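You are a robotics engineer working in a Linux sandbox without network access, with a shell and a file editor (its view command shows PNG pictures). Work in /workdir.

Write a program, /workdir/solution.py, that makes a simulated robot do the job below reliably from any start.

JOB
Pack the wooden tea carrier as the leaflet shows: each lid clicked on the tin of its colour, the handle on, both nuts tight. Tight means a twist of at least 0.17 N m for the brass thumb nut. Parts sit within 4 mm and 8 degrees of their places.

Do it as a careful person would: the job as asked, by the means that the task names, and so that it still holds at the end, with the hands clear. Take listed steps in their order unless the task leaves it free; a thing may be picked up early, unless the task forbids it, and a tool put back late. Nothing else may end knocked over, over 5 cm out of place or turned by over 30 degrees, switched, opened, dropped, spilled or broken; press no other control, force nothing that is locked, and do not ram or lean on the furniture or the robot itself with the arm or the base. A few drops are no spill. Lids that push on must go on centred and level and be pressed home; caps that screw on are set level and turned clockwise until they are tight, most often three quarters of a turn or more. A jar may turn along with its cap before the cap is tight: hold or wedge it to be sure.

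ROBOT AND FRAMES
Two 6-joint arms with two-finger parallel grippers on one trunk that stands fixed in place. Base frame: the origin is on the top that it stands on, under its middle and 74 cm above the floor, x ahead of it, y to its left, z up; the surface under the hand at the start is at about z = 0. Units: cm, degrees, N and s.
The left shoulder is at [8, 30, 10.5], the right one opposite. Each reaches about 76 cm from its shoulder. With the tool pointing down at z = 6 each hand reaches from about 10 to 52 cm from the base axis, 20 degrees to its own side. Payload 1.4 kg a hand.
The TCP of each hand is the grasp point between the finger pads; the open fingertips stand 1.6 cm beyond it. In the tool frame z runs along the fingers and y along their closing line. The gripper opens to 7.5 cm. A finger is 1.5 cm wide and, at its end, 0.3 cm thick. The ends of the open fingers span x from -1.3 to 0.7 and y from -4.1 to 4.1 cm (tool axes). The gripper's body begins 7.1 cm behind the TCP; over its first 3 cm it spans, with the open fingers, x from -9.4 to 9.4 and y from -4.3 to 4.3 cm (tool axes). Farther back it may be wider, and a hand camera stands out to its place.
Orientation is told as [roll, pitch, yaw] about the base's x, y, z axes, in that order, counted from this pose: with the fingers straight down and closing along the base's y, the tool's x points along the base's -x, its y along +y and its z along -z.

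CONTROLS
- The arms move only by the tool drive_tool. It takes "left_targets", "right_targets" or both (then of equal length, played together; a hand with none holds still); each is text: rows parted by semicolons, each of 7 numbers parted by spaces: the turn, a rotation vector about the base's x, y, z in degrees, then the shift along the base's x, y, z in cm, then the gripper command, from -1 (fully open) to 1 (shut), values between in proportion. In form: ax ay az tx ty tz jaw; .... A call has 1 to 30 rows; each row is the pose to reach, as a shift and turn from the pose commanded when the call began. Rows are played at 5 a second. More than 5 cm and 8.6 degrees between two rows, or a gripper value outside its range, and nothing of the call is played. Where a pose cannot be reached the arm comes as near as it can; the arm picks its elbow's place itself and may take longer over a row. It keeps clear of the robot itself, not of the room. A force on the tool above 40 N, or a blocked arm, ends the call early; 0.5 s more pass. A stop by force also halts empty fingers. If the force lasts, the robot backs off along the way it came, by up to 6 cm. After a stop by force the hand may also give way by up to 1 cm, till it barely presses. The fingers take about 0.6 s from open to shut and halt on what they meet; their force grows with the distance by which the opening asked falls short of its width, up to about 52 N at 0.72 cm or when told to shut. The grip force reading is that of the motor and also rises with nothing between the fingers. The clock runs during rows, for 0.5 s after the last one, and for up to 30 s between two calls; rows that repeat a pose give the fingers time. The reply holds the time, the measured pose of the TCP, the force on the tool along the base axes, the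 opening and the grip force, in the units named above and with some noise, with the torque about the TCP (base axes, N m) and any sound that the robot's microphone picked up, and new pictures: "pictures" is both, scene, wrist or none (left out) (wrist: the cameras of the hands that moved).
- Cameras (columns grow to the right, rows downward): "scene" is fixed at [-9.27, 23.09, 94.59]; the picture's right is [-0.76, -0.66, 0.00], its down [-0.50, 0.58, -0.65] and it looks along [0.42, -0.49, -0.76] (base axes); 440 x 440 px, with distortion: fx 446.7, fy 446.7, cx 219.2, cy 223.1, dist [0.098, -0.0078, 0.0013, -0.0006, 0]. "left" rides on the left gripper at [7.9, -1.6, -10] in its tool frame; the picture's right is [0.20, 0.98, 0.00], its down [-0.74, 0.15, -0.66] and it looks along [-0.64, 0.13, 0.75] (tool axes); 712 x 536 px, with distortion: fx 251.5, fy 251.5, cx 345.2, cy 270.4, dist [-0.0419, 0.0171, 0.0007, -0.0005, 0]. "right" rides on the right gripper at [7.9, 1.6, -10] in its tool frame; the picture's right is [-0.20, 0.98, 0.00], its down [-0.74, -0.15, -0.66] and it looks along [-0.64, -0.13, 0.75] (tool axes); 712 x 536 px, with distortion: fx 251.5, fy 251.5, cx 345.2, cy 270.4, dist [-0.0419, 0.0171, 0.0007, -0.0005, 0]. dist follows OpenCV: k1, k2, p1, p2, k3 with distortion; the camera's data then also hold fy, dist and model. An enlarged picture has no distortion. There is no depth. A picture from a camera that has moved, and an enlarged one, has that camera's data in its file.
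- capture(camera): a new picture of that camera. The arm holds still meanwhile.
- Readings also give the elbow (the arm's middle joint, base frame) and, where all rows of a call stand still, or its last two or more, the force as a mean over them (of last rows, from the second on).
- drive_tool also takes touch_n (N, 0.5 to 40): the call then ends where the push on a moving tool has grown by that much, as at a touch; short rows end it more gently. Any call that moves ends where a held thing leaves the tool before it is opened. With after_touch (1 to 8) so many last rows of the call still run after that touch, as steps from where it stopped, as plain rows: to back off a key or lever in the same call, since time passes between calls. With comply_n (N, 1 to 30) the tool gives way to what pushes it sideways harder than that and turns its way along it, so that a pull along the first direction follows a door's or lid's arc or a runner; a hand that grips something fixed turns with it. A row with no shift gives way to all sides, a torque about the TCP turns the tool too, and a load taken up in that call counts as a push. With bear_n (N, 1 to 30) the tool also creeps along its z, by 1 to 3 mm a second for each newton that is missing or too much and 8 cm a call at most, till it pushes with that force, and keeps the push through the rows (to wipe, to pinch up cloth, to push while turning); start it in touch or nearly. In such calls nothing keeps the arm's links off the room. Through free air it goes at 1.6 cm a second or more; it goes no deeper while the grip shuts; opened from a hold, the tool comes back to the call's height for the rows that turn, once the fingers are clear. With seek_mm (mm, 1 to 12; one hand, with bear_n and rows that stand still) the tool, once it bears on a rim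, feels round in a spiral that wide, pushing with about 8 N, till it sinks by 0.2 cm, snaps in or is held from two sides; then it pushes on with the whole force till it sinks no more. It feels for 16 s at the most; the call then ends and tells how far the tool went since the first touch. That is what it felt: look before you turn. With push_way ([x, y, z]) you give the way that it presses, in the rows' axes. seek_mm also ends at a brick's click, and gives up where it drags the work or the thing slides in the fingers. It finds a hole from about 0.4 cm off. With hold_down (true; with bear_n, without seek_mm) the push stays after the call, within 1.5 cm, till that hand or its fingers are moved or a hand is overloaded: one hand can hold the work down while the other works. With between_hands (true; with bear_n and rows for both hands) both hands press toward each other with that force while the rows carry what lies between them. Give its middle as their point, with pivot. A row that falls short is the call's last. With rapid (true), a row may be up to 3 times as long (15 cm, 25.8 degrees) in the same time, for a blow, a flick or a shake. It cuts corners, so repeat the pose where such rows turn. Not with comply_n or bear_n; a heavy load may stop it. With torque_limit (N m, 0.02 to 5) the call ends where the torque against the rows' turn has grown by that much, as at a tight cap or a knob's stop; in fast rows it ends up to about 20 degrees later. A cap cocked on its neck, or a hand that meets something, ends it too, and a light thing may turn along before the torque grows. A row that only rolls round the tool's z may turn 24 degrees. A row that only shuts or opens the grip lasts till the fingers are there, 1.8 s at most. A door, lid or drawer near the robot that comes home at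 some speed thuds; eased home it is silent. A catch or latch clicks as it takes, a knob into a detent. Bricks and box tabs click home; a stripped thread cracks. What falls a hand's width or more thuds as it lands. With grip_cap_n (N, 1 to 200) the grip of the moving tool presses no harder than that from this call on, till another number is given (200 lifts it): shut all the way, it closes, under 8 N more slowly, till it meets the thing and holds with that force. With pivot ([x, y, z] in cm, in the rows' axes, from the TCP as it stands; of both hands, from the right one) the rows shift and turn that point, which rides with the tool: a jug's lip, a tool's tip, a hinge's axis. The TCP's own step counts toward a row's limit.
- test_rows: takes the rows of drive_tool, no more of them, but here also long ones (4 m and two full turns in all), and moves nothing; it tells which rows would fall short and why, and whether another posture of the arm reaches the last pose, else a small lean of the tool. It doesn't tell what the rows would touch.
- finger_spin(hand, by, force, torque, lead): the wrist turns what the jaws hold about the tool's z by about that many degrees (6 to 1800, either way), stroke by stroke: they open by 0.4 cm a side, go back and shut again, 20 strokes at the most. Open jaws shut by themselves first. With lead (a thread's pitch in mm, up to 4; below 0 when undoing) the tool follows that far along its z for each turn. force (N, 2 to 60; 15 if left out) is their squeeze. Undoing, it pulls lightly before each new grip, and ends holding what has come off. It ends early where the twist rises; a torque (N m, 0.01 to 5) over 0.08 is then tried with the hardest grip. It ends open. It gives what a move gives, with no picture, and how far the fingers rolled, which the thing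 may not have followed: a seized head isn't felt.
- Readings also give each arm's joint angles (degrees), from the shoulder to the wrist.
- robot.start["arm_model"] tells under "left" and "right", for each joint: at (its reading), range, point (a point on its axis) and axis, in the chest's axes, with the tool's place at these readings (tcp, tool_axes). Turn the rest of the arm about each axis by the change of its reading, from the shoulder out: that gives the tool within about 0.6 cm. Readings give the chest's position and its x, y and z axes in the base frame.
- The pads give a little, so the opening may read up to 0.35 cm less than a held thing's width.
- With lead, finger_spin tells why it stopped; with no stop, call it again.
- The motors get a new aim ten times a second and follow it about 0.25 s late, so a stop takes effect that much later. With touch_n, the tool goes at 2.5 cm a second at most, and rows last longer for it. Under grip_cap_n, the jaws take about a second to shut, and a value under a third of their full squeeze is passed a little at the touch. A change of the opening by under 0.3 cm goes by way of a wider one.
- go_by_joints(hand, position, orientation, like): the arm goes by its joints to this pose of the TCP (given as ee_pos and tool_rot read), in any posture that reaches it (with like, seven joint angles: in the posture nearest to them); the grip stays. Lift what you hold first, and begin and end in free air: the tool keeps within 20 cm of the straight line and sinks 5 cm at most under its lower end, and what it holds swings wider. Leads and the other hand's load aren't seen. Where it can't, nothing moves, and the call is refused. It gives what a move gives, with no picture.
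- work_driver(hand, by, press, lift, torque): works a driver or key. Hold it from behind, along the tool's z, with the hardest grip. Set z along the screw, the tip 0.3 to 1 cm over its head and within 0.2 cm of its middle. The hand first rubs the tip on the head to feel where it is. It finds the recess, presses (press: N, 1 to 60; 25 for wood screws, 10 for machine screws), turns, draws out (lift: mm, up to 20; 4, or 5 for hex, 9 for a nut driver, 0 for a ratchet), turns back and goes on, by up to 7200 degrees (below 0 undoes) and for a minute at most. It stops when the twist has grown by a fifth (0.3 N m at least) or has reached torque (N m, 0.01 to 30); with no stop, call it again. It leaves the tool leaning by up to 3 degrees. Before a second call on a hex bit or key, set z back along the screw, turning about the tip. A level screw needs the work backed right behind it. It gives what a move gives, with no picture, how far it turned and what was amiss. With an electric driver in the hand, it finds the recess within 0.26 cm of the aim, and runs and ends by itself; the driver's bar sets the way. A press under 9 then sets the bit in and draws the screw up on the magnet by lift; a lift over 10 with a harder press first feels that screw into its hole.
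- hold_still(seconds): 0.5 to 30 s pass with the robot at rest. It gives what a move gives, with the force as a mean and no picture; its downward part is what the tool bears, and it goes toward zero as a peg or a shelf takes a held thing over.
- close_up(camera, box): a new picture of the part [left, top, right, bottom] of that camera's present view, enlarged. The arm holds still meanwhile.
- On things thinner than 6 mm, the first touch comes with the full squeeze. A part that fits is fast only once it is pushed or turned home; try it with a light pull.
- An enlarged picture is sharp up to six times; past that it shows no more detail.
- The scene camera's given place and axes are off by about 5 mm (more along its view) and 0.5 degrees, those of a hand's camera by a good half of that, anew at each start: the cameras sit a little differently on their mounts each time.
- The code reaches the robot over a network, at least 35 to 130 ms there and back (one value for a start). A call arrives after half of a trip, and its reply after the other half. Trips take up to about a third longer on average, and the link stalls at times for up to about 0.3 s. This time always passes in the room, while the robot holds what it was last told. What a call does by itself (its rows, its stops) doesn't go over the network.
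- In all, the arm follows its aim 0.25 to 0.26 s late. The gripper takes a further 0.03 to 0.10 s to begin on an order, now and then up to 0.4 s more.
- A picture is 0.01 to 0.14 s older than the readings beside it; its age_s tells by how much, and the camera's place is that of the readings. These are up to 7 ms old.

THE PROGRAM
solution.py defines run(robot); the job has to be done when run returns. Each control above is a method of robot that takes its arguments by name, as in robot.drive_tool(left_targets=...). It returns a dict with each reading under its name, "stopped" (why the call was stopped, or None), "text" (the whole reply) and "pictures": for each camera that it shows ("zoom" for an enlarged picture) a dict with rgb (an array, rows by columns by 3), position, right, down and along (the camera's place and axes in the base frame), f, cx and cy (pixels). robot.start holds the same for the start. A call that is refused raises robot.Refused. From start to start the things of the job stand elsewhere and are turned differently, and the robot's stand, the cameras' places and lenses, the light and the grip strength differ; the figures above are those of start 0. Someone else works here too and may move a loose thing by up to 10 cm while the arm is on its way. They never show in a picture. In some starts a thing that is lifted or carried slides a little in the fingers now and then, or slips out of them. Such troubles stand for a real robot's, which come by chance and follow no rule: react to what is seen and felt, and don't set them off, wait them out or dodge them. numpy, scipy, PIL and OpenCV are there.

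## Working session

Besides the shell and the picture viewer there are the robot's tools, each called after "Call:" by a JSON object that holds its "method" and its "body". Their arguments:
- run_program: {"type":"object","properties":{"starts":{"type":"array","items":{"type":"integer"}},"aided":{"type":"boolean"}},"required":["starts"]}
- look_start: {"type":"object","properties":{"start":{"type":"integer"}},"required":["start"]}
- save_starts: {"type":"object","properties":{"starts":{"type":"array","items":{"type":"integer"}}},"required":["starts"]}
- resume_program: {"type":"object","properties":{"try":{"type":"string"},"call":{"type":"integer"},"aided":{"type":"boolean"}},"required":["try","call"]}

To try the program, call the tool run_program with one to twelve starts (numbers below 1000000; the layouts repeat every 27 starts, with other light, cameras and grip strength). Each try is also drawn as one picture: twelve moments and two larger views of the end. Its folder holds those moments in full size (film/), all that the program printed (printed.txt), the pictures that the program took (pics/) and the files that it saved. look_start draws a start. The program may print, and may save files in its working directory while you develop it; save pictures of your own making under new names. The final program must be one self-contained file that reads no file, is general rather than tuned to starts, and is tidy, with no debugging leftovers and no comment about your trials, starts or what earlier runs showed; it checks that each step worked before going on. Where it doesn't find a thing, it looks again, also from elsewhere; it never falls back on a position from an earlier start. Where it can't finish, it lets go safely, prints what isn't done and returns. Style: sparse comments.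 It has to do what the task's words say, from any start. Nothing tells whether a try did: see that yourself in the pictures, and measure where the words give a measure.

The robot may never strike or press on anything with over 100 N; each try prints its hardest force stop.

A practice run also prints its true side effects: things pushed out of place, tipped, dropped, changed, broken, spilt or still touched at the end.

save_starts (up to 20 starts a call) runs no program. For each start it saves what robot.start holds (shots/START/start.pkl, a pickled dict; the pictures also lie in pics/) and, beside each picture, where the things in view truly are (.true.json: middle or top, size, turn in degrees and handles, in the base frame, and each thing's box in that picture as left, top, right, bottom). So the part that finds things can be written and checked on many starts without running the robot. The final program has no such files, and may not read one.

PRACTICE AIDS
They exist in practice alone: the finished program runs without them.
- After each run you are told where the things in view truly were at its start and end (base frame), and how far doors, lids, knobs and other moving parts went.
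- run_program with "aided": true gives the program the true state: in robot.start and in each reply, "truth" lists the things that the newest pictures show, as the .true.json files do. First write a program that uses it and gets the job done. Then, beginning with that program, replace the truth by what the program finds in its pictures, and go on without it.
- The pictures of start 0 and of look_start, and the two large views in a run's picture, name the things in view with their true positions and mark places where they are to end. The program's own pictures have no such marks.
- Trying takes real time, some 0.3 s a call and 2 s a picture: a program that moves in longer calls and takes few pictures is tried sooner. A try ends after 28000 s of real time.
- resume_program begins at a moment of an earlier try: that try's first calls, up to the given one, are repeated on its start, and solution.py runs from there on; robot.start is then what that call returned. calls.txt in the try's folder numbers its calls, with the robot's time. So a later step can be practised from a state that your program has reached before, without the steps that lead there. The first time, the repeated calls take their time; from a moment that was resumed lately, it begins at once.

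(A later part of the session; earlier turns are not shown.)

Call:
{"method": "run_program", "body": {"starts": [2,5,12,14]}}

```text
start 2: the program ran to its end; ended at 1478 s after 739 calls; force stops 0; side effects: none; picture: runs/021_start2/film.png
truly, at the start (base frame, cm): wooden tea carrier middle [29.0, -30.5, 6.5], turned -90.0 degrees; tea glass middle [47.3, -27.5, 3.8], turned -167.0 degrees; tea glass middle [58.3, -26.2, 3.8], turned -85.0 degrees; tea glass middle [46.7, -37.5, 3.8], turned -101.0 degrees; tea glass middle [42.9, -19.5, 3.8], turned 81.0 degrees; tea glass middle [54.5, -43.5, 3.8], turned 37.0 degrees; tea glass middle [55.4, -12.3, 3.8], turned 80.0 degrees; red tin middle [36.2, -70.0, 2.9], turned -135.0 degrees; blue tin middle [14.2, -47.4, 2.9], turned -105.0 degrees; green tin middle [24.7, -51.3, 2.9], turned 35.0 degrees; yellow tin middle [33.0, -51.8, 2.9], turned -9.0 degrees; tea infuser middle [56.5, -35.5, 3.9], turned 162.0 degrees; wooden handle bar middle [18.7, -11.0, 0.7], turned 179.0 degrees; red lid middle [42.4, -52.8, 0.6], turned -9.0 degrees; blue lid middle [49.8, -69.7, 0.6], turned -30.0 degrees; green lid middle [9.9, -59.6, 0.6], turned -125.0 degrees
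truly, at the end (base frame, cm): wooden tea carrier middle [29.0, -30.5, 6.5], turned -90.0 degrees; tea glass middle [25.1, -24.3, 4.6], turned 178.0 degrees; tea glass middle [33.2, -24.4, 4.6], turned -139.0 degrees; tea glass middle [25.1, -18.2, 4.6], turned -50.0 degrees; tea glass middle [25.0, -30.5, 4.6], turned 35.0 degrees; tea glass middle [33.1, -30.6, 4.6], turned 29.0 degrees; tea glass middle [33.2, -18.3, 4.6], turned 110.0 degrees; red tin middle [24.9, -36.8, 3.7], turned -98.0 degrees; blue tin middle [33.0, -36.9, 3.7], turned 44.0 degrees; green tin middle [24.9, -42.8, 3.7], turned -34.0 degrees; yellow tin middle [33.0, -42.9, 3.7], turned 13.0 degrees; tea infuser middle [29.0, -27.3, 4.7], turned 131.0 degrees; wooden handle bar middle [29.0, -30.6, 11.4], turned -91.0 degrees; red lid middle [24.9, -36.8, 6.4], turned -25.0 degrees; blue lid middle [33.0, -36.9, 6.4], turned 135.0 degrees; green lid middle [24.9, -42.8, 6.4], turned -140.0 degrees
the handle isn't where it was
the infuser isn't where it was
the carrier is packed
calls 740 shots 165 cpu 240

start 5: the program ran to its end; ended at 1483 s after 768 calls; force stops 0; side effects: none; picture: runs/021_start5/film.png
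truly, at the start (base frame, cm): wooden tea carrier middle [22.1, -31.4, 6.5], turned 92.0 degrees; tea glass middle [58.0, -31.8, 3.8], turned 149.0 degrees; tea glass middle [22.5, -54.8, 3.8], turned -7.0 degrees; tea glass middle [48.3, -28.4, 3.8], turned -55.0 degrees; tea glass middle [29.6, -4.4, 3.8], turned -87.0 degrees; tea glass middle [46.2, -46.0, 3.8], turned -79.0 degrees; tea glass middle [46.4, -37.3, 3.8], turned -54.0 degrees; red tin middle [58.3, -53.1, 2.9], turned 73.0 degrees; blue tin middle [35.7, -29.4, 2.9], turned -148.0 degrees; green tin middle [31.5, -74.0, 2.9], turned -101.0 degrees; yellow tin middle [9.2, -52.7, 2.9], turned 53.0 degrees; tea infuser middle [48.0, -73.5, 3.9], turned 60.0 degrees; wooden handle bar middle [38.8, -11.0, 0.7], turned -5.0 degrees; red lid middle [46.7, -56.0, 0.6], turned 160.0 degrees; blue lid middle [23.9, -65.3, 0.6], turned 166.0 degrees; green lid middle [38.8, -45.3, 0.6], turned 179.0 degrees
truly, at the end (base frame, cm): wooden tea carrier middle [23.7, -31.6, 6.5], turned 86.0 degrees; tea glass middle [26.8, -44.4, 4.6], turned 91.0 degrees; tea glass middle [19.7, -31.2, 4.6], turned 33.0 degrees; tea glass middle [27.7, -31.9, 4.6], turned 7.0 degrees; tea glass middle [19.1, -37.4, 4.6], turned 178.0 degrees; tea glass middle [27.2, -38.1, 4.6], turned -33.0 degrees; tea glass middle [18.6, -43.5, 4.6], turned -165.0 degrees; red tin middle [28.2, -25.7, 3.7], turned 52.0 degrees; blue tin middle [20.1, -25.0, 3.7], turned 116.0 degrees; green tin middle [28.8, -19.5, 3.7], turned -114.0 degrees; yellow tin middle [20.6, -18.8, 3.7], turned -73.0 degrees; tea infuser middle [23.4, -34.7, 4.7], turned -178.0 degrees; wooden handle bar middle [23.7, -31.5, 11.4], turned -95.0 degrees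; red lid middle [28.2, -25.7, 6.4], turned 19.0 degrees; blue lid middle [20.1, -25.0, 6.4], turned -88.0 degrees; green lid middle [28.8, -19.5, 6.4], turned -73.0 degrees
the yellow tin isn't where it was
the carrier is packed
calls 769 shots 156 cpu 247

start 12: the program ran to its end; ended at 879 s after 517 calls; force stops 0; side effects: none; picture: runs/021_start12/film.png
truly, at the start (base frame, cm): wooden tea carrier middle [19.3, -20.7, 6.5], turned -90.0 degrees; tea glass middle [39.7, -4.8, 3.8], turned 37.0 degrees; tea glass middle [32.7, -30.1, 3.8], turned -169.0 degrees; tea glass middle [35.3, -42.4, 3.8], turned -139.0 degrees; tea glass middle [31.2, -22.2, 3.8], turned -78.0 degrees; tea glass middle [48.9, -14.2, 3.8], turned 39.0 degrees; tea glass middle [45.4, -25.6, 3.8], turned -150.0 degrees; red tin middle [20.4, -42.1, 2.9], turned 23.0 degrees; blue tin middle [5.5, -45.7, 2.9], turned 61.0 degrees; green tin middle [33.5, -61.4, 2.9], turned 78.0 degrees; yellow tin middle [15.5, -52.6, 2.9], turned -6.0 degrees; tea infuser middle [46.8, -33.5, 3.9], turned 24.0 degrees; wooden handle bar middle [17.1, -0.5, 0.7], turned -1.0 degrees; red lid middle [48.8, -40.7, 0.6], turned -121.0 degrees; blue lid middle [48.8, -51.7, 0.6], turned -128.0 degrees; green lid middle [40.2, -13.7, 0.6], turned 24.0 degrees
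truly, at the end (base frame, cm): wooden tea carrier middle [21.4, -20.4, 6.5], turned -84.0 degrees; tea glass middle [24.9, -13.8, 4.6], turned 81.0 degrees; tea glass middle [17.4, -20.9, 4.6], turned -147.0 degrees; tea glass middle [25.6, -20.0, 4.6], turned -132.0 degrees; tea glass middle [16.6, -14.9, 4.6], turned -86.0 degrees; tea glass middle [24.2, -7.6, 4.6], turned -6.0 degrees; tea glass middle [16.0, -8.5, 4.6], turned -38.0 degrees; red tin middle [18.0, -27.0, 3.7], turned 44.0 degrees; blue tin middle [26.3, -26.2, 3.7], turned -82.0 degrees; green tin middle [18.7, -33.2, 3.7], turned -5.0 degrees; yellow tin middle [26.9, -32.2, 3.7], turned 24.0 degrees; tea infuser middle [21.0, -17.3, 4.7], turned 76.0 degrees; wooden handle bar middle [17.1, -0.5, 0.7], turned -1.0 degrees; red lid middle [18.0, -27.0, 6.4], turned -54.0 degrees; blue lid middle [26.3, -26.2, 6.4], turned 82.0 degrees; green lid middle [18.7, -33.2, 6.4], turned -81.0 degrees
the handle can't be reached
the handle can't be reached
the handle can't be reached
the handle can't be reached
the handle can't be reached
the handle can't be reached
not done: handle, nut, nut
calls 518 shots 114 cpu 274

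start 14: the program ran to its end; ended at 1439 s after 673 calls; force stops 0; side effects: none; picture: runs/021_start14/film.png
truly, at the start (base frame, cm): wooden tea carrier middle [20.9, -15.4, 6.5], turned 86.0 degrees; tea glass middle [57.2, -21.8, 3.8], turned -4.0 degrees; tea glass middle [57.4, 6.2, 3.8], turned -44.0 degrees; tea glass middle [40.3, -21.7, 3.8], turned 63.0 degrees; tea glass middle [52.1, -1.8, 3.8], turned 5.0 degrees; tea glass middle [51.5, -10.0, 3.8], turned -119.0 degrees; tea glass middle [50.0, -34.6, 3.8], turned -118.0 degrees; red tin middle [31.0, -57.1, 2.9], turned 145.0 degrees; blue tin middle [54.5, -59.0, 2.9], turned 25.0 degrees; green tin middle [29.9, -37.6, 2.9], turned 140.0 degrees; yellow tin middle [23.1, -59.7, 2.9], turned -82.0 degrees; tea infuser middle [42.8, -39.9, 3.9], turned 39.0 degrees; wooden handle bar middle [40.1, -5.9, 0.7], turned 118.0 degrees; red lid middle [53.8, -48.9, 0.6], turned 123.0 degrees; blue lid middle [11.6, -53.2, 0.6], turned 132.0 degrees; green lid middle [44.6, -59.4, 0.6], turned 67.0 degrees
truly, at the end (base frame, cm): wooden tea carrier middle [23.2, -15.7, 6.5], turned 93.0 degrees; tea glass middle [28.2, -27.7, 4.6], turned -143.0 degrees; tea glass middle [27.3, -15.3, 4.6], turned 21.0 degrees; tea glass middle [20.0, -28.3, 4.6], turned 90.0 degrees; tea glass middle [27.7, -21.5, 4.6], turned 24.0 degrees; tea glass middle [19.1, -15.9, 4.6], turned 87.0 degrees; tea glass middle [19.4, -22.2, 4.6], turned -32.0 degrees; red tin middle [26.9, -9.3, 3.7], turned -47.0 degrees; blue tin middle [18.7, -9.7, 3.7], turned 126.0 degrees; green tin middle [26.5, -3.0, 3.7], turned -140.0 degrees; yellow tin middle [18.4, -3.6, 3.7], turned -11.0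 degrees; tea infuser middle [23.4, -18.8, 4.7], turned 125.0 degrees; wooden handle bar middle [23.2, -15.7, 11.4], turned 93.0 degrees; red lid middle [26.9, -9.3, 6.4], turned 172.0 degrees; blue lid middle [18.7, -9.7, 6.4], turned -97.0 degrees; green lid middle [26.5, -3.0, 6.4], turned 102.0 degrees
the carrier is packed
calls 674 shots 146 cpu 220
```

View /workdir/runs/021_start2/film.png

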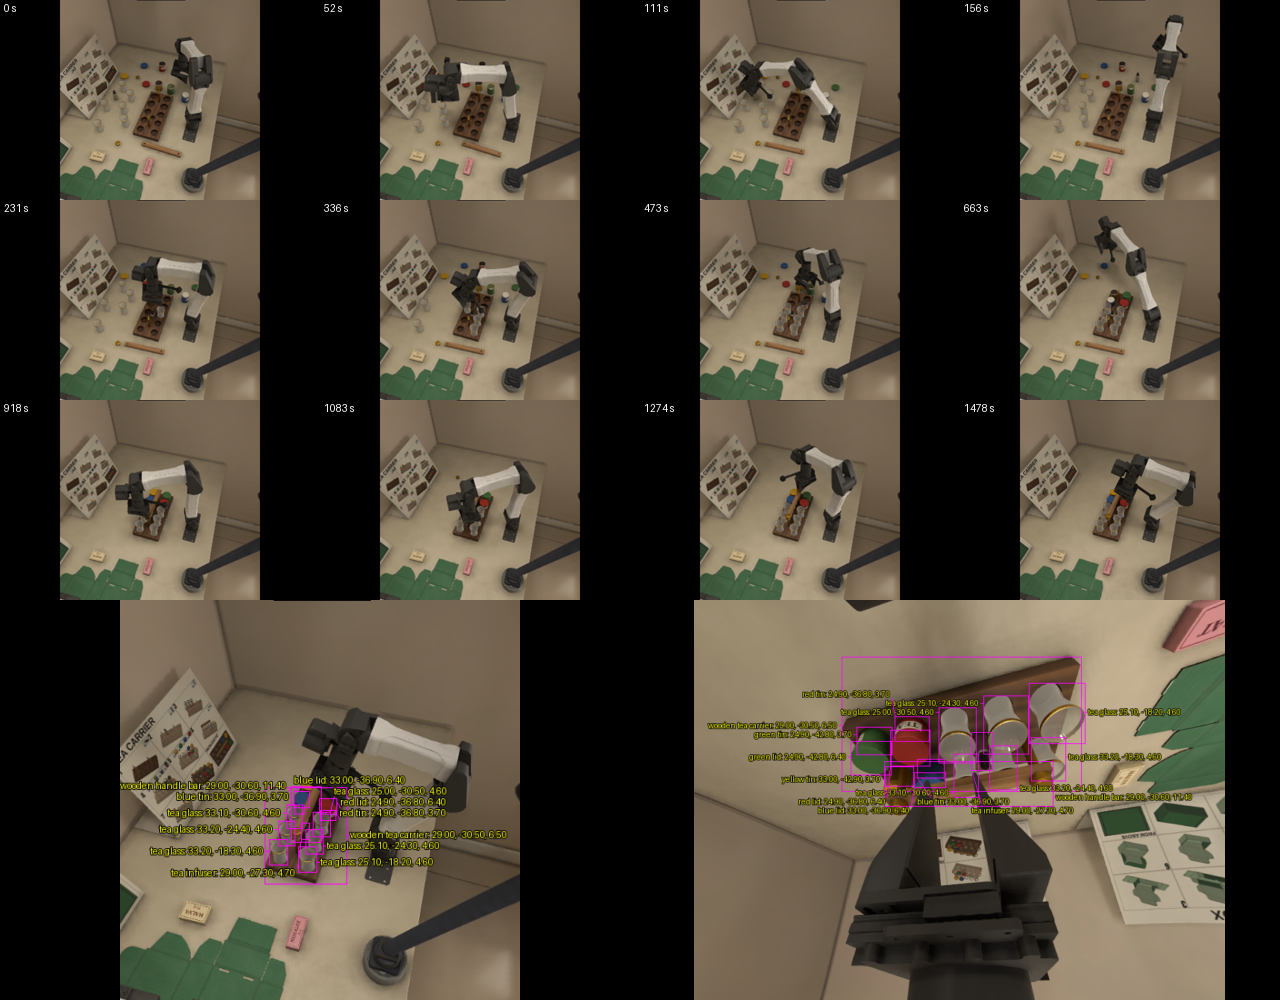

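```bash
cd /workdir && for s in 2 5 14; do echo == $s; grep -nE "MISHAP|stroke|pull|twist|drag|refind|regrip" runs/021_start$s/notes.txt | cut -c1-150; done; cat runs/021_start2/printed.txt | tail -5; ls runs/021_start2
```

```text
== 2
76:MISHAP the handle isn't where it was
101:   regrip 0.78 68 [-0.04  0.01 -0.05  0.44 -5.02 -0.02]
112:MISHAP the infuser isn't where it was
371:   regrip 0.72 44 [-0.11  0.1  -0.09  0.06 -8.42 -0.  ]
670:   pull 0.44 0.08 [ -4.1  -1.3 -11.2]
675:   stroke 0.61 [-0.06  0.04  0.86] [ 3.1 -0.4  0.5] [0.04 0.16 0.03] 2.39
678:   stroke 1.22 [-0.06  0.1   0.9 ] [2.6 1.8 1. ] [-0.07  0.29  0.05] 2.42
683:   stroke 1.84 [-0.02  0.01  0.96] [3.  1.5 1.5] [-0.11  0.15  0.05] 2.41
687:   stroke 2.46 [-0.04 -0.01  0.87] [1.3 1.  0.4] [-0.1  -0.07  0.03] 2.36
691:   stroke 3.07 [-0.03 -0.01  0.85] [ 2.3  0.6 -0.4] [-0.05 -0.01  0.07] 2.37
695:   stroke 3.68 [-0.    0.03  0.9 ] [ 2.8 -0.3  0.2] [0.03 0.2  0.03] 2.35
699:   stroke 4.3 [-0.06  0.01  0.87] [ 1.  -0.2  0.2] [0.04 0.03 0.02] 2.35
703:   stroke 4.91 [-0.06  0.01  0.92] [4.3 1.2 1.9] [-0.07  0.27  0.02] 2.36
707:   stroke 5.52 [-0.04 -0.01  0.84] [2.2 0.2 1.2] [-0.05  0.1   0.02] 2.39
711:      twist 17.0 [-0.16 -0.04  0.21] [2.  1.2 1.5]
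712:      twist 19.0 [ 0.18 -0.03  0.19] [ 1.7 -0.2  0.7]
713:      twist 22.0 [ 0.01 -0.02  0.21] [1.9 0.1 1.5]
714:      twist 25.0 [ 0.11 -0.03  0.17] [ 1.7 -0.4  1. ]
715:      twist 28.0 [0.11 0.05 0.17] [-1.1  0.2  0.5]
716:      twist 30.0 [ 0.15 -0.06  0.14] [2.  0.6 1.7]
718:      twist 33.0 [ 0.04 -0.1   0.19] [2.  0.2 0.8]
719:      twist 35.0 [ 0.01 -0.03  0.3 ] [1.8 0.9 2. ]
720:      twist 37.0 [ 0.14 -0.1   0.32] [-2.6 -0.4  0.3]
721:      twist 40.0 [ 0.09 -0.06  0.43] [-2.1  0.3  0.3]
722:   stroke 5.95 [ 0.06 -0.12  0.76] [-2.1  0.3  0.3] [ 0.09 -0.06  0.43] 2.37
765:   pull 0.49 0.07 [ -2.2   2.4 -10.6]
770:   stroke 0.61 [-0.    0.07  0.93] [-0.6 -1.6  3.4] [-0.11 -0.15 -0.01] 2.36
774:   stroke 1.22 [-0.02  0.06  0.91] [ 2.  -0.7  1.3] [-0.09 -0.1   0.03] 2.37
778:   stroke 1.83 [-0.07 -0.    0.93] [ 0.8  0.2 -0.2] [-0.09 -0.09  0.01] 2.39
783:   stroke 2.45 [-0.   -0.01  0.92] [ 1.3  0.  -2.1] [-0.06  0.04  0.04] 2.38
789:   stroke 3.06 [-0.02 -0.03  0.9 ] [ 1.1 -0.9  1.9] [-0.09  0.03  0.06] 2.38
793:   stroke 3.67 [-0.11 -0.06  0.91] [ 0.1 -0.9  1.1] [-0.12 -0.16  0.03] 2.42
797:   stroke 4.28 [-0.08 -0.06  0.86] [ 1.7 -2.1  0.7] [0.06 0.12 0.01] 2.42
801:   stroke 4.89 [-0.09 -0.07  0.8 ] [ 1.9 -0.9  2.4] [0.18 0.29 0.05] 2.39
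805:   stroke 5.5 [-0.11 -0.09  0.84] [ 2.1 -1.1  1.9] [0.11 0.2  0.01] 2.39
810:      twist 22.0 [-0.11  0.06  0.13] [1.2 1.1 0. ]
812:      twist 27.0 [ 0.02 -0.1   0.21] [ 2.8 -0.5  1.4]
813:      twist 28.0 [ 0.11 -0.21  0.29] [-2.  -0.1 -1.3]
814:      twist 31.0 [-0.03 -0.12  0.34] [0.3 0.2 0.1]
815:      twist 33.0 [ 0.   -0.02  0.34] [ 1.9 -0.9  1.5]
816:      twist 36.0 [ 0.01 -0.22  0.32] [-1.2  1.5 -0.4]
817:      twist 39.0 [-0.03 -0.02  0.28] [ 1.6 -0.9  2.9]
818:      twist 42.0 [-0.05  0.06  0.27] [-0.4  0.3  0.9]
819:      twist 45.0 [ 0.   -0.01  0.23] [ 1.7 -1.1  1.7]
820:      twist 47.0 [-0.02 -0.2   0.24] [ 1.4 -0.9  2.1]
821:      twist 50.0 [-0.08 -0.11  0.27] [ 0.6 -1.4  2.3]
822:      twist 52.0 [-0.05 -0.14  0.25] [ 1.3 -2.   2.6]
823:      twist 56.0 [-0.03 -0.06  0.2 ] [ 1.  -0.1  1.7]
824:      twist 58.0 [-0.08 -0.08  0.29] [ 1.2 -0.7  2.2]
825:      twist 60.0 [-0.05 -0.12  0.35] [ 1.4 -0.3  1.3]
826:      twist 63.0 [-0.06 -0.14  0.4 ] [-1.  -0.3  0. ]
827:   stroke 6.01 [-0.16 -0.35  0.99] [-1.  -0.3  0. ] [-0.06 -0.14  0.4 ] 2.34
== 5
69:drag [ 21.57 -22.24   0.  ] -10.0 [ 27. -11. 124.  66.  89.  -3.] [ 27. -10. 104.  86.  89.  -3.]
76:   refind #17 [ 23.42 -31.63  81.62] 0.93 937 [ 0.01  0.01  0.01 -0.    0.12  4.6 ]
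92:   regrip 0.77 74 [-0.23  0.02 -0.45 -0.26  0.57  0.  ]
373:MISHAP the yellow tin isn't where it was
604:   regrip 0.81 82 [-0.03  0.02  0.09  0.13 -3.53 -0.  ]
667:   pull 0.51 0.09 [ -2.6  -1.1 -10.7]
672:   stroke 0.62 [ 0.11 -0.16  0.82] [-1.9 -0.2  0.2] [-0.01 -0.23  0.03] 2.36
676:   stroke 1.26 [ 0.06 -0.22  0.83] [ 2.3 -1.7  3.2] [0.   0.21 0.01] 2.42
680:   stroke 1.89 [ 0.03 -0.21  0.87] [ 2.  -0.6  2.5] [-0.08  0.05  0.06] 2.35
684:   stroke 2.52 [ 0.06 -0.19  0.92] [ 0.4 -0.5  2.5] [ 0.   -0.16  0.03] 2.36
690:   stroke 3.16 [ 0.01 -0.06  0.86] [ 1.8 -0.6  2.8] [-0.08  0.08  0.01] 2.39
694:   stroke 3.79 [ 0.02 -0.17  0.89] [ 0.7 -0.6  1.8] [-0.07 -0.18  0.01] 2.41
697:   stroke 4.42 [-0.02 -0.16  0.9 ] [ 1.2 -1.2  1.1] [ 0.08 -0.09  0.02] 2.37
701:   stroke 5.06 [ 0.02 -0.15  0.89] [-1.5 -1.   0.1] [ 0.    0.01 -0.01] 2.39
705:   stroke 5.69 [ 0.02 -0.24  0.9 ] [ 0.1 -0.3  1.7] [-0.1  -0.13  0.06] 2.39
709:      twist -45.0 [-0.05 -0.17  0.1 ] [-1.9  1.   0. ]
711:      twist -39.0 [-0.1  -0.16  0.22] [-3.1  0.   0. ]
712:      twist -37.0 [-0.05 -0.06  0.24] [-2.1  0.2 -1.1]
713:      twist -35.0 [-0.05  0.    0.36] [-2.1 -1.  -0.5]
714:      twist -33.0 [0.03 0.05 0.39] [-0.3  0.2  0.7]
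715:   stroke 5.9 [ 0.16 -0.02  0.95] [-0.3  0.2  0.7] [0.03 0.05 0.39] 2.34
743:   pull 0.44 0.2 [ -2.4   4.3 -12.4]
754:   pull 0.4 0.17 [ 1.7  0.1 -8.5]
760:   stroke 0.62 [-0.16 -0.39  0.88] [-0.1 -3.   4.8] [0.07 0.14 0.01] 2.38
764:   stroke 1.25 [-0.17 -0.31  0.86] [ 1.4 -1.7  0.4] [-0.15  0.07  0.03] 2.39
768:   stroke 1.88 [-0.15 -0.28  0.9 ] [-0.5 -1.7 -0.4] [-0.1  -0.15  0.06] 2.39
772:   stroke 2.52 [-0.14 -0.21  0.88] [ 0.6 -3.5  2.7] [0.16 0.   0.01] 2.38
777:   stroke 3.15 [-0.08 -0.19  0.87] [ 1.1 -1.1 -1.7] [-0.1   0.    0.03] 2.38
781:   stroke 3.78 [-0.08 -0.16  0.92] [-0.2 -0.6 -0.2] [ 0.01 -0.02  0.06] 2.35
786:   stroke 4.42 [-0.1  -0.16  0.84] [ 0.7 -2.3  3.2] [0.24 0.24 0.03] 2.4
790:   stroke 5.05 [-0.1  -0.16  0.86] [-2.4  0.8  0.9] [-0.18 -0.13  0.02] 2.35
794:   stroke 5.68 [-0.07 -0.14  0.89] [-0.5 -0.9  0.4] [-0.17 -0.13  0.01] 2.37
799:      twist -35.0 [-0.03  0.04  0.12] [-1.   1.8 -0.1]
801:      twist -28.0 [-0.14  0.02  0.2 ] [1.  2.7 0.2]
802:      twist -26.0 [0.1  0.01 0.21] [-0.9  1.4  0.1]
803:      twist -24.0 [0.27 0.03 0.3 ] [ 2.6 -1.7  1.6]
804:      twist -22.0 [ 0.21 -0.06  0.27] [ 1.5 -1.5  1.3]
805:      twist -19.0 [ 0.09 -0.04  0.33] [-0.4 -0.1  0.6]
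806:      twist -17.0 [ 0.05 -0.01  0.38] [0.9 0.4 1. ]
807:   stroke 5.94 [ 0.09 -0.23  0.88] [0.9 0.4 1. ] [ 0.05 -0.01  0.38] 2.37
== 14
69:drag [ 19.15 -25.     0.  ] 12.0 [ 17. -18. 129.  67.  90.  14.] [ 17. -18. 109.  86.  90.  14.]
76:   refind #17 [ 21.66 -15.65  98.26] 0.95 798 [ 0.33 -0.06 -0.04 -0.04 -0.04 -4.4 ]
104:   regrip 0.95 43 [ 0.22 -0.05 -0.17 -0.11  5.41 -0.01]
234:   regrip 0.81 108 [ 0.14 -0.21 -0.16  1.44  1.45 -0.  ]
350:   regrip 0.72 80 [ 0.02  0.04  0.16 -0.45  1.6  -0.  ]
360:   regrip 0.82 54 [-0.05  0.02  0.18 -0.26  0.62  0.01]
422:   regrip 0.71 42 [-0.    0.   -0.01 -0.03 -0.01  0.  ]
479:   regrip 0.74 75 [ 0.05  0.   -0.1   0.15  0.51  0.  ]
628:   pull 0.49 0.16 [ 2.1  2.  -8.6]
633:   stroke 0.63 [ 0.08 -0.05  0.88] [ 0.4 -0.4  0.1] [ 0.03 -0.26  0.06] 2.39
637:   stroke 1.28 [ 0.02 -0.06  0.87] [-0.5  0.   1.2] [ 0.06 -0.09  0.02] 2.35
642:   stroke 1.92 [0.04 0.   0.86] [-0.1  0.5  0.7] [-0.08 -0.1   0.06] 2.37
645:   stroke 2.57 [ 0.03 -0.04  0.89] [3.1 0.  2.5] [-0.04  0.15  0.02] 2.36
648:   stroke 3.21 [ 0.07 -0.02  0.91] [2.4 0.5 0.9] [-0.02  0.3   0.07] 2.37
651:   stroke 3.86 [0.02 0.02 0.94] [ 2.1 -0.1  2.2] [-0.02  0.3   0.05] 2.4
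656:   stroke 4.5 [0.08 0.03 0.96] [ 0.9 -0.1  1.4] [-0.03  0.1   0.03] 2.4
660:   stroke 5.13 [0.04 0.04 0.92] [ 0.9 -0.8  2.2] [ 0.02 -0.05  0.04] 2.39
665:   stroke 5.78 [0.03 0.05 0.88] [ 0.4 -1.1  2.3] [ 0.   -0.08  0.04] 2.35
669:      twist -64.0 [ 0.02 -0.13  0.1 ] [-1.  -0.3  0.2]
671:      twist -57.0 [-0.03 -0.07  0.16] [-2.2 -0.1 -0.4]
672:      twist -55.0 [-0.03 -0.14  0.3 ] [0.1 0.1 1.5]
673:      twist -53.0 [-0.03 -0.16  0.31] [-2.2 -0.7 -0.2]
674:      twist -50.0 [ 0.03 -0.18  0.33] [-2.4 -0.8  0.7]
675:      twist -48.0 [-0.07  0.1   0.3 ] [-1.4  1.3 -0.1]
676:      twist -45.0 [0.   0.15 0.27] [0.8 1.4 2.9]
677:      twist -43.0 [0.05 0.12 0.28] [0.3 0.8 0.7]
678:      twist -40.0 [0.02 0.03 0.31] [-0.1  1.5  1.7]
679:      twist -38.0 [0.   0.05 0.34] [-2.  -0.4 -0.9]
680:      twist -36.0 [-0.07  0.05  0.39] [-0.5  0.1  0.4]
681:   stroke 5.98 [0.12 0.06 0.89] [-0.5  0.1  0.4] [-0.07  0.05  0.39] 2.38
706:   pull 0.51 0.05 [ -2.4  -3.7 -11.4]
711:   stroke 0.6 [ 0.07 -0.01  0.89] [0.6 1.2 0.2] [-0.01 -0.01  0.04] 2.35
716:   stroke 1.2 [0.02 0.07 0.92] [0.4 1.4 0.5] [ 0.13 -0.11  0.05] 2.36
720:   stroke 1.8 [ 0.02 -0.    0.94] [1.2 0.4 2.6] [ 0.05 -0.18  0.04] 2.34
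723:   stroke 2.4 [-0.02 -0.01  0.89] [-0.1  0.1  0.5] [0.03 0.03 0.03] 2.37
727:   stroke 3.0 [-0.04  0.03  0.86] [1.6 1.1 4.8] [-0.21  0.09  0.04] 2.38
730:   stroke 3.61 [0.02 0.01 0.82] [1.4 1.5 1.8] [-0.09  0.01  0.04] 2.36
734:   stroke 4.21 [-0.01 -0.02  0.86] [2.1 1.2 4.4] [-0.24  0.16  0.04] 2.36
738:   stroke 4.82 [-0.02 -0.02  0.89] [1.6 2.2 2.3] [-0.15  0.07  0.05] 2.39
742:   stroke 5.43 [ 0.03 -0.02  0.81] [3.9 3.8 2.7] [-0.3   0.23  0.05] 2.36
747:      twist 44.0 [-0.08 -0.03  0.19] [1.4 2.1 1.9]
748:      twist 47.0 [ 0.04 -0.07  0.2 ] [1.3 2.  1. ]
749:      twist 49.0 [ 0.06 -0.06  0.23] [-1.1 -0.6 -0.3]
750:      twist 52.0 [ 0.1  -0.08  0.28] [-2.6 -0.7 -0.4]
751:      twist 54.0 [ 0.08 -0.02  0.34] [0.4 1.4 1.8]
752:      twist 57.0 [-0.21  0.06  0.52] [3.1 4.4 0. ]
753:   stroke 5.91 [ 0.01 -0.03  0.91] [3.1 4.4 0. ] [-0.21  0.06  0.52] 2.36
the handle isn't where it was
the infuser isn't where it was
the carrier is packed
calls 740 shots 165 cpu 240
calls.txt
ckpt.pkl
film
film.png
log.pkl
notes.txt
pics
printed.txt
solution.py
```

```bash
cd /workdir && sed -n 62,125p runs/021_start2/notes.txt | cut -c1-170; echo; sed -n 365,380p runs/021_start5/notes.txt | cut -c1-170
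```

```text
   cand nut [23.5  -1.69] 0.34 red
   cand nut [-14.   -46.16] 0.24 None
   cand nut [  9.24 -38.65] 0.24 None
   cand nut [37.76  0.78] 0.22 green
   cand nut [  4.85 -38.67] 0.2 None
   cand nut [-13.85 -41.3 ] 0.18 yellow
survey [ -0.     0.52  -0.15  -1.91   0.65   1.14  -0.02   0.1    0.11   0.1   -0.06  -0.01   0.2   -0.64  -0.14  -0.    -0.01   0.19  -0.03  -0.07   0.02  -0.22  30.02 -
pick handle [ 19.8  -10.93] cost 0.25 q [ 51.  -0. 130.  52.  89.  51.] [ 51.  -5. 100.  87.  89.  51.]
   cross gap 3.0
   locate #16 handle 0.91 [-0.11 -0.    0.    0.    0.    0.37]
   locate #17 handle 0.12 [ 0.01  0.3   0.    0.    0.   -0.27]
   locate #17 handle 0.12 [ 0.01  0.31  0.    0.    0.   -0.31]
   locate #18 handle 0.12 [ 0.    0.3   0.    0.    0.   -0.24]
   locate #18 handle 0.11 [ 0.01  0.32  0.    0.    0.   -0.33]
MISHAP the handle isn't where it was
CHECKPOINT 0 call 38 done 0
   cross gap 3.0
   cross gap 3.0
   cand handle [28.59 -8.75] 0.99 None
fetch infuser picks [ inf  inf  inf  inf 0.71 0.26 0.35 0.95  inf  inf] puts [0.29 0.83 1.37 2.23 3.23 3.63 4.14 3.83 1.34 2.44] 30 0.26
pick infuser [ 57.53 -35.6 ] cost 0.26 q [-6. 39. 72. 41. 90.  0.] [-6. 45. 35. 72. 90.  0.]
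   cross gap 3.0
   locate #21 infuser 0.78 [ 0.15 -0.11  0.    0.    0.    0.  ]
   locate #21 infuser 0.76 [ 0.16 -0.11  0.    0.    0.    0.  ]
      near glass 0.68
      near glass 0.64
   locate #22 infuser 0.75 [0.18 0.01 0.   0.   0.   0.  ]
   locate #22 infuser 0.74 [ 0.2 -0.   0.   0.   0.   0. ]
      near glass 0.7
      near glass 0.72
      settle [ 0.05 -0.09 -0.51] 0.1
      settle [ 0.05  0.08 -0.06] 0.1
   shut 2.43 16.6 [ 0.01 -0.09 -0.08 -0.09 -0.12 -0.11]
put infuser cost 0.0 q [-61.   6. 118.  28.  90.  -1.] [-61.   3.  94.  54.  90.  -1.]
   cross gap 3.0
   grip #23 0.81 77 [ 0.11  0.   -0.07 -0.17  0.85 -0.  ]
   carrier #23 0.0 0 [-0.  0. -0.  0.  0. -0.] [0.34 0.37 0.19 0.44 0.36 0.46]
put infuser cost 0.0 q [-61.   6. 118.  27.  90.  -1.] [-60.   2.  95.  53.  91.  -1.]
   grip #24 0.75 70 [ 0.02 -0.   -0.01  0.01  0.13 -0.  ]
   regrip 0.78 68 [-0.04  0.01 -0.05  0.44 -5.02 -0.02]
   >> call 57 drive_tool t 130.5 [23.68, -61.68, 4.96] [-1.5, 1.0, 0.4] | stopped in row 7 (right hand): TOUCH
   >> call 58 drive_tool t 131.7 [23.61, -61.76, 4.98] [-0.6, 0.9, -0.9] | stopped in row 3 (right hand): TOUCH
   >> call 59 drive_tool t 132.9 [23.75, -61.81, 4.99] [-0.6, 0.5, 0.9] | stopped in row 3 (right hand): TOUCH
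   >> call 60 drive_tool t 134.0 [23.68, -61.88, 4.99] [-0.4, 0.7, -0.8] | stopped in row 3 (right hand): TOUCH
   >> call 61 drive_tool t 135.4 [23.74, -61.88, 4.99] [0.3, -0.2, 0.4] | stopped in row 3 (right hand): TOUCH
fetch infuser picks [0.44 0.11 0.   0.   0.   0.   0.04 0.04 0.86 0.92] puts [0.29 0.83 1.37 2.23 3.23 3.63 4.14 3.83 1.34 2.44] 0 0.11
pick infuser [ 24.17 -62.68] cost 0.44 q [-61.  33.  77.  71.  90.  -1.] [-61.  27.  60.  86.  90.  -1.]
   cross gap 3.0
   locate #25 infuser 0.33 [ 0.04 -0.02  0.    0.    0.   -0.  ]
   locate #26 infuser 0.35 [ 0.04 -0.02  0.    0.    0.   -0.  ]
MISHAP the infuser isn't where it was
CHECKPOINT 1 call 68 done 0
   cross gap 3.0
   cross gap 3.0
   cand infuser [ 23.89 -62.15] 0.83 black
   cand infuser [ 23.35 -60.88] 0.23 black
   cand infuser [ 22.42 -62.2 ] 0.23 black
   cand infuser [ 21.92 -50.24] 0.11 black
   cand infuser [ 31.95 -67.78] 0.1 None
   cand infuser [ 22.02 -57.04] 0.09 None
fetch infuser picks [0.44 0.11 0.   0.   0.   0.   0.04 0.04 0.85 0.86] puts [0.29 0.83 1.37 2.23 3.23 3.63 4.14 3.83 1.34 2.44] 0 0.11
pick infuser [ 23.89 -62.15] cost 0.44 q [-61.  32.  80.  70.  90.  -2.] [-60.  25.  63.  86.  90.  -2.]
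   cross gap 3.0
   locate #29 infuser 0.61 [ 0.05 -0.01  0.    0.    0.    0.  ]

   seated #70 0.73 117 [-0.06  0.02 -0.13 -0.09 -1.59 -0.  ]
CHECKPOINT 8 call 272 done 8
fetch yellow tin picks [0.   0.   0.   0.   0.   0.04 0.11 0.17 0.33 0.78] puts [0.4  0.95 1.51 2.4  3.84 4.28 5.38 6.83 1.38 2.37] 0 0.0
pick yellow tin [  8.77 -52.81] cost 0.0 q [-83.   3. 119.  58.  89.  -0.] [-83.   1.  93.  85.  89.   0.]
   cross gap 2.73
   locate #71 yellow tin 0.79 [ 0.02  0.03  0.    0.    0.   -0.  ]
   locate #72 yellow tin 0.0 [0. 0. 0. 0. 0. 0.]
   locate #73 yellow tin 0.0 [0. 0. 0. 0. 0. 0.]
MISHAP the yellow tin isn't where it was
CHECKPOINT 9 call 278 done 8
   cross gap 3.0
   cross gap 3.0
   cand tin [ 11.11 -45.46] 0.82 yellow
   cand tin [ 18.26 -62.25] 0.52 None
   cand tin [ -6.13 -42.04] 0.15 None
   cand tin [ 20.27 -58.39] 0.15 None
```

```bash
cd /workdir && cat off.py; cat dev.py | head -60; cat build.py; sed -n 66,82p runs/021_start12/notes.txt | cut -c1-170; tail -12 runs/021_start12/notes.txt | cut -c1-200
```

```text
from dev import *
def layout(s):
    T={}
    for c in ['scene','right','left']:
        for t in json.load(open(f'shots/{s}/pics/000_{c}.true.json'))['things']: T[(t['name'],tuple(t['centre']))]=t
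    T=list(T.values())
    car=[t for t in T if 'carrier' in t['name']][0]
    sc=Scene(); sc.cal=Calibration([*car['centre'][:2],car['yaw']])
    for t in T:
        for th in sc.things:
            if th.place is None and (th.name in t['name']) and 'gift' not in t['name']:
                th.place=carrier_pose([*t['centre'][:2],t['yaw']]); break
    xs=[T[0,3] for _,T in sc.solids()]; ys=[T[1,3] for _,T in sc.solids()]
    sc.walls=[(Wall((max(xs)+6,0,0),(-.947,0,.32)),pose()),(Wall((0,min(ys)-9.5,0),Y),pose())]
    return sc
def fake_job(sc):
    job=Job.__new__(Job); job.scene=sc; job.held=None; job.grip=None
    return job
import glob, json, pickle, sys, os, time
import numpy as np, cv2
np.set_printoptions(precision=3,suppress=True,linewidth=170)
SRC="def note(*a): pass\ndef checkpoint(*a): pass\n"+"".join(open(f).read() for f in sorted(glob.glob("/workdir/src/*.py")))
open('/tmp/sol_lib.py','w').write(SRC); sys.path.insert(0,'/tmp')
from sol_lib import *
from mont import mont
def picture(path):
    d=json.load(open(path+'.json')); d['rgb']=cv2.imread(path+'.png')[...,::-1]; return d
def load_run(run,zoom=False):
    L=pickle.load(open(run+'/log.pkl','rb'))
    if 'mount' in L[0]: mount=L[0]['mount']
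    else:
        m=L[0]['arm_model']['right']
        tool=pose(np.array(m['tcp'])+L[0]['chest position'],np.array(m['tool_axes']).T)
        mount=inverse(tool)@camera_pose(L[0]['pictures']['right'])
    fr=iter(sorted(glob.glob(run+'/pics/*_right.json'))); fz=iter(sorted(glob.glob(run+'/pics/*_zoom.json'))); V=[]; w=7.5
    for e in L:
        w=e.get('right_grip_width',w)
        for key,it in (('right',fr),('zoom',fz)):
            if key in e['pictures']:
                f=next(it)[:-5]
                if key=='zoom' and (not zoom or e['kw']['camera']!='right'): continue
                v=View(picture(f),mount,w); v.name=os.path.basename(f); v.entry=e; V.append(v)
    return L,V
def truth(L):
    T={}
    for e in L:
        for t in e.get('truth',[]): T.setdefault((t['name'],round(t['centre'][0]/3) if 'glass' in t['name'] or 'nut' in t['name'] else 0,round(t['centre'][1]/3) if 'glass' in t['name'] or 'nut' in t['name'] else 0),t)
    return [t for t in T.values() if 'gift' not in t['name']]
def canvas(v,sc=1): return cv2.resize(np.ascontiguousarray(v.rgb[...,::-1]),None,fx=sc,fy=sc,interpolation=cv2.INTER_CUBIC)
def dots(im,v,P,sc=1,col=(0,255,0),r=12):
    for u in v.project(np.atleast_2d(P)):
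        if abs(u).max()<5000: cv2.circle(im,(int(round(((u[0]+.5)*sc-.5)*16)),int(round(((u[1]+.5)*sc-.5)*16))),r,col,-1,cv2.LINE_AA,4)
    return im
def overlay(im,v,shape,T,sc=1,col=(0,255,0),r=12):
    P=apply(T,shape.edges(apply(inverse(T),v.eye))[0]); return dots(im,v,P[v.shows(P)],sc,col,r)
import glob, sys, pickle, zlib, base64
src = "".join(open(f).read() for f in sorted(glob.glob("/workdir/src/*.py")))
args = sys.argv[1:]
if args[:1] == ["final"]:
    src = "".join(l for l in src.splitlines(True) if "#DBG" not in l)
else:
    if args[:1] == ["resume"]:
        c = pickle.load(open(args[1] + "/ckpt.pkl", "rb"))[int(args[2])]; args = args[3:]
        print("resume at call", c["call"], "done", c["done"])
        src += "\n\nimport zlib, base64, pickle\nSAVED = pickle.loads(zlib.decompress(base64.b64decode(%r)))\n" % base64.b64encode(zlib.compress(pickle.dumps(c)))
        src += "\n\ndef run(robot):\n    restore(robot, SAVED).pack()\n"
    for f in args:
        src += "\n\n" + open(f).read()
    src += open("/workdir/devtail.py").read()
compile(src, "solution.py", "exec")
open("/workdir/solution.py", "w").write(src)

import ast, builtins, dis, types, collections
code = compile(src, "solution.py", "exec"); ns = {"__name__": "x"}; exec(code, ns); used = collections.Counter()
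def walk(c):
    for i in dis.get_instructions(c):
        if i.opname in ("LOAD_GLOBAL", "LOAD_NAME"): used[i.argval] += 1
        if i.opname == "LOAD_GLOBAL" and i.argval not in ns and not hasattr(builtins, i.argval): print("UNDEFINED", i.argval, c.co_name)
    for k in c.co_consts:
        if isinstance(k, types.CodeType): walk(k)
walk(code)
tree = ast.parse(src); known = {n.name for n in ast.walk(tree) if isinstance(n, ast.FunctionDef)}
known |= {n.attr for n in ast.walk(tree) if isinstance(n, ast.Attribute) and isinstance(n.ctx, ast.Store)}
known |= {n.id for n in ast.walk(tree) if isinstance(n, ast.Name) and isinstance(n.ctx, ast.Store)}
for n in ast.walk(tree):
    if isinstance(n, ast.Attribute) and n.attr not in known:
        base = n.value.id if isinstance(n.value, ast.Name) else n.value.attr if isinstance(n.value, ast.Attribute) else ""
        if base in ("self", "arm", "scene", "kind", "thing", "cal", "view", "planner", "job", "held"): print("UNKNOWN", base, n.attr, n.lineno)
if args[:1] == ["final"]:
    attrs = {n.attr for n in ast.walk(tree) if isinstance(n, ast.Attribute) and isinstance(n.ctx, ast.Load)}
    print("unused:", [k for k in ns if not used[k] and not k.startswith("__") and k != "run"],
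          [n.name for c in tree.body if isinstance(c, ast.ClassDef) for n in c.body if isinstance(n, ast.FunctionDef) and n.name not in attrs and n.name[0] != "_"])
   cand nut [ 23.43 -44.2 ] 0.12 None
   cand nut [  7.6 -37. ] 0.0 None
survey [  0.     0.64   0.46  -0.14  -0.8    2.98  -0.13   0.13  -0.13  -0.05  -0.22  -0.     0.08  -1.23  -0.3   -0.    -0.02  -0.17   0.06   0.05  -0.01  -0.17  19.15 -
pick glass [ 30.94 -21.83] cost 0.06 q [ 24.   7. 109.  64.  90. -39.] [ 23.   6.  88.  86.  90. -40.]
   cross gap 2.25
   locate #16 glass 0.8 [ 0.07  0.04  0.    0.    0.   -0.  ]
      near green lid 0.94
      near glass 0.89
      near glass 0.93
      near glass 0.82
      near infuser 0.95
      near nut 0.87
   locate #17 glass 0.78 [-0.05  0.02  0.    0.    0.    0.  ]
      near green lid 0.91
      near glass 0.83
      near glass 0.85
      near infuser 0.86
MISHAP the handle can't be reached
CHECKPOINT 18 call 512 done 15
fetch handle picks [inf] puts [0.33] 0 inf
MISHAP the handle can't be reached
CHECKPOINT 19 call 513 done 15
fetch handle picks [inf] puts [0.33] 0 inf
MISHAP the handle can't be reached
CHECKPOINT 20 call 514 done 15
fetch handle picks [inf] puts [0.33] 0 inf
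MISHAP the handle can't be reached
CHECKPOINT 21 call 515 done 15
   cross gap 3.0
```

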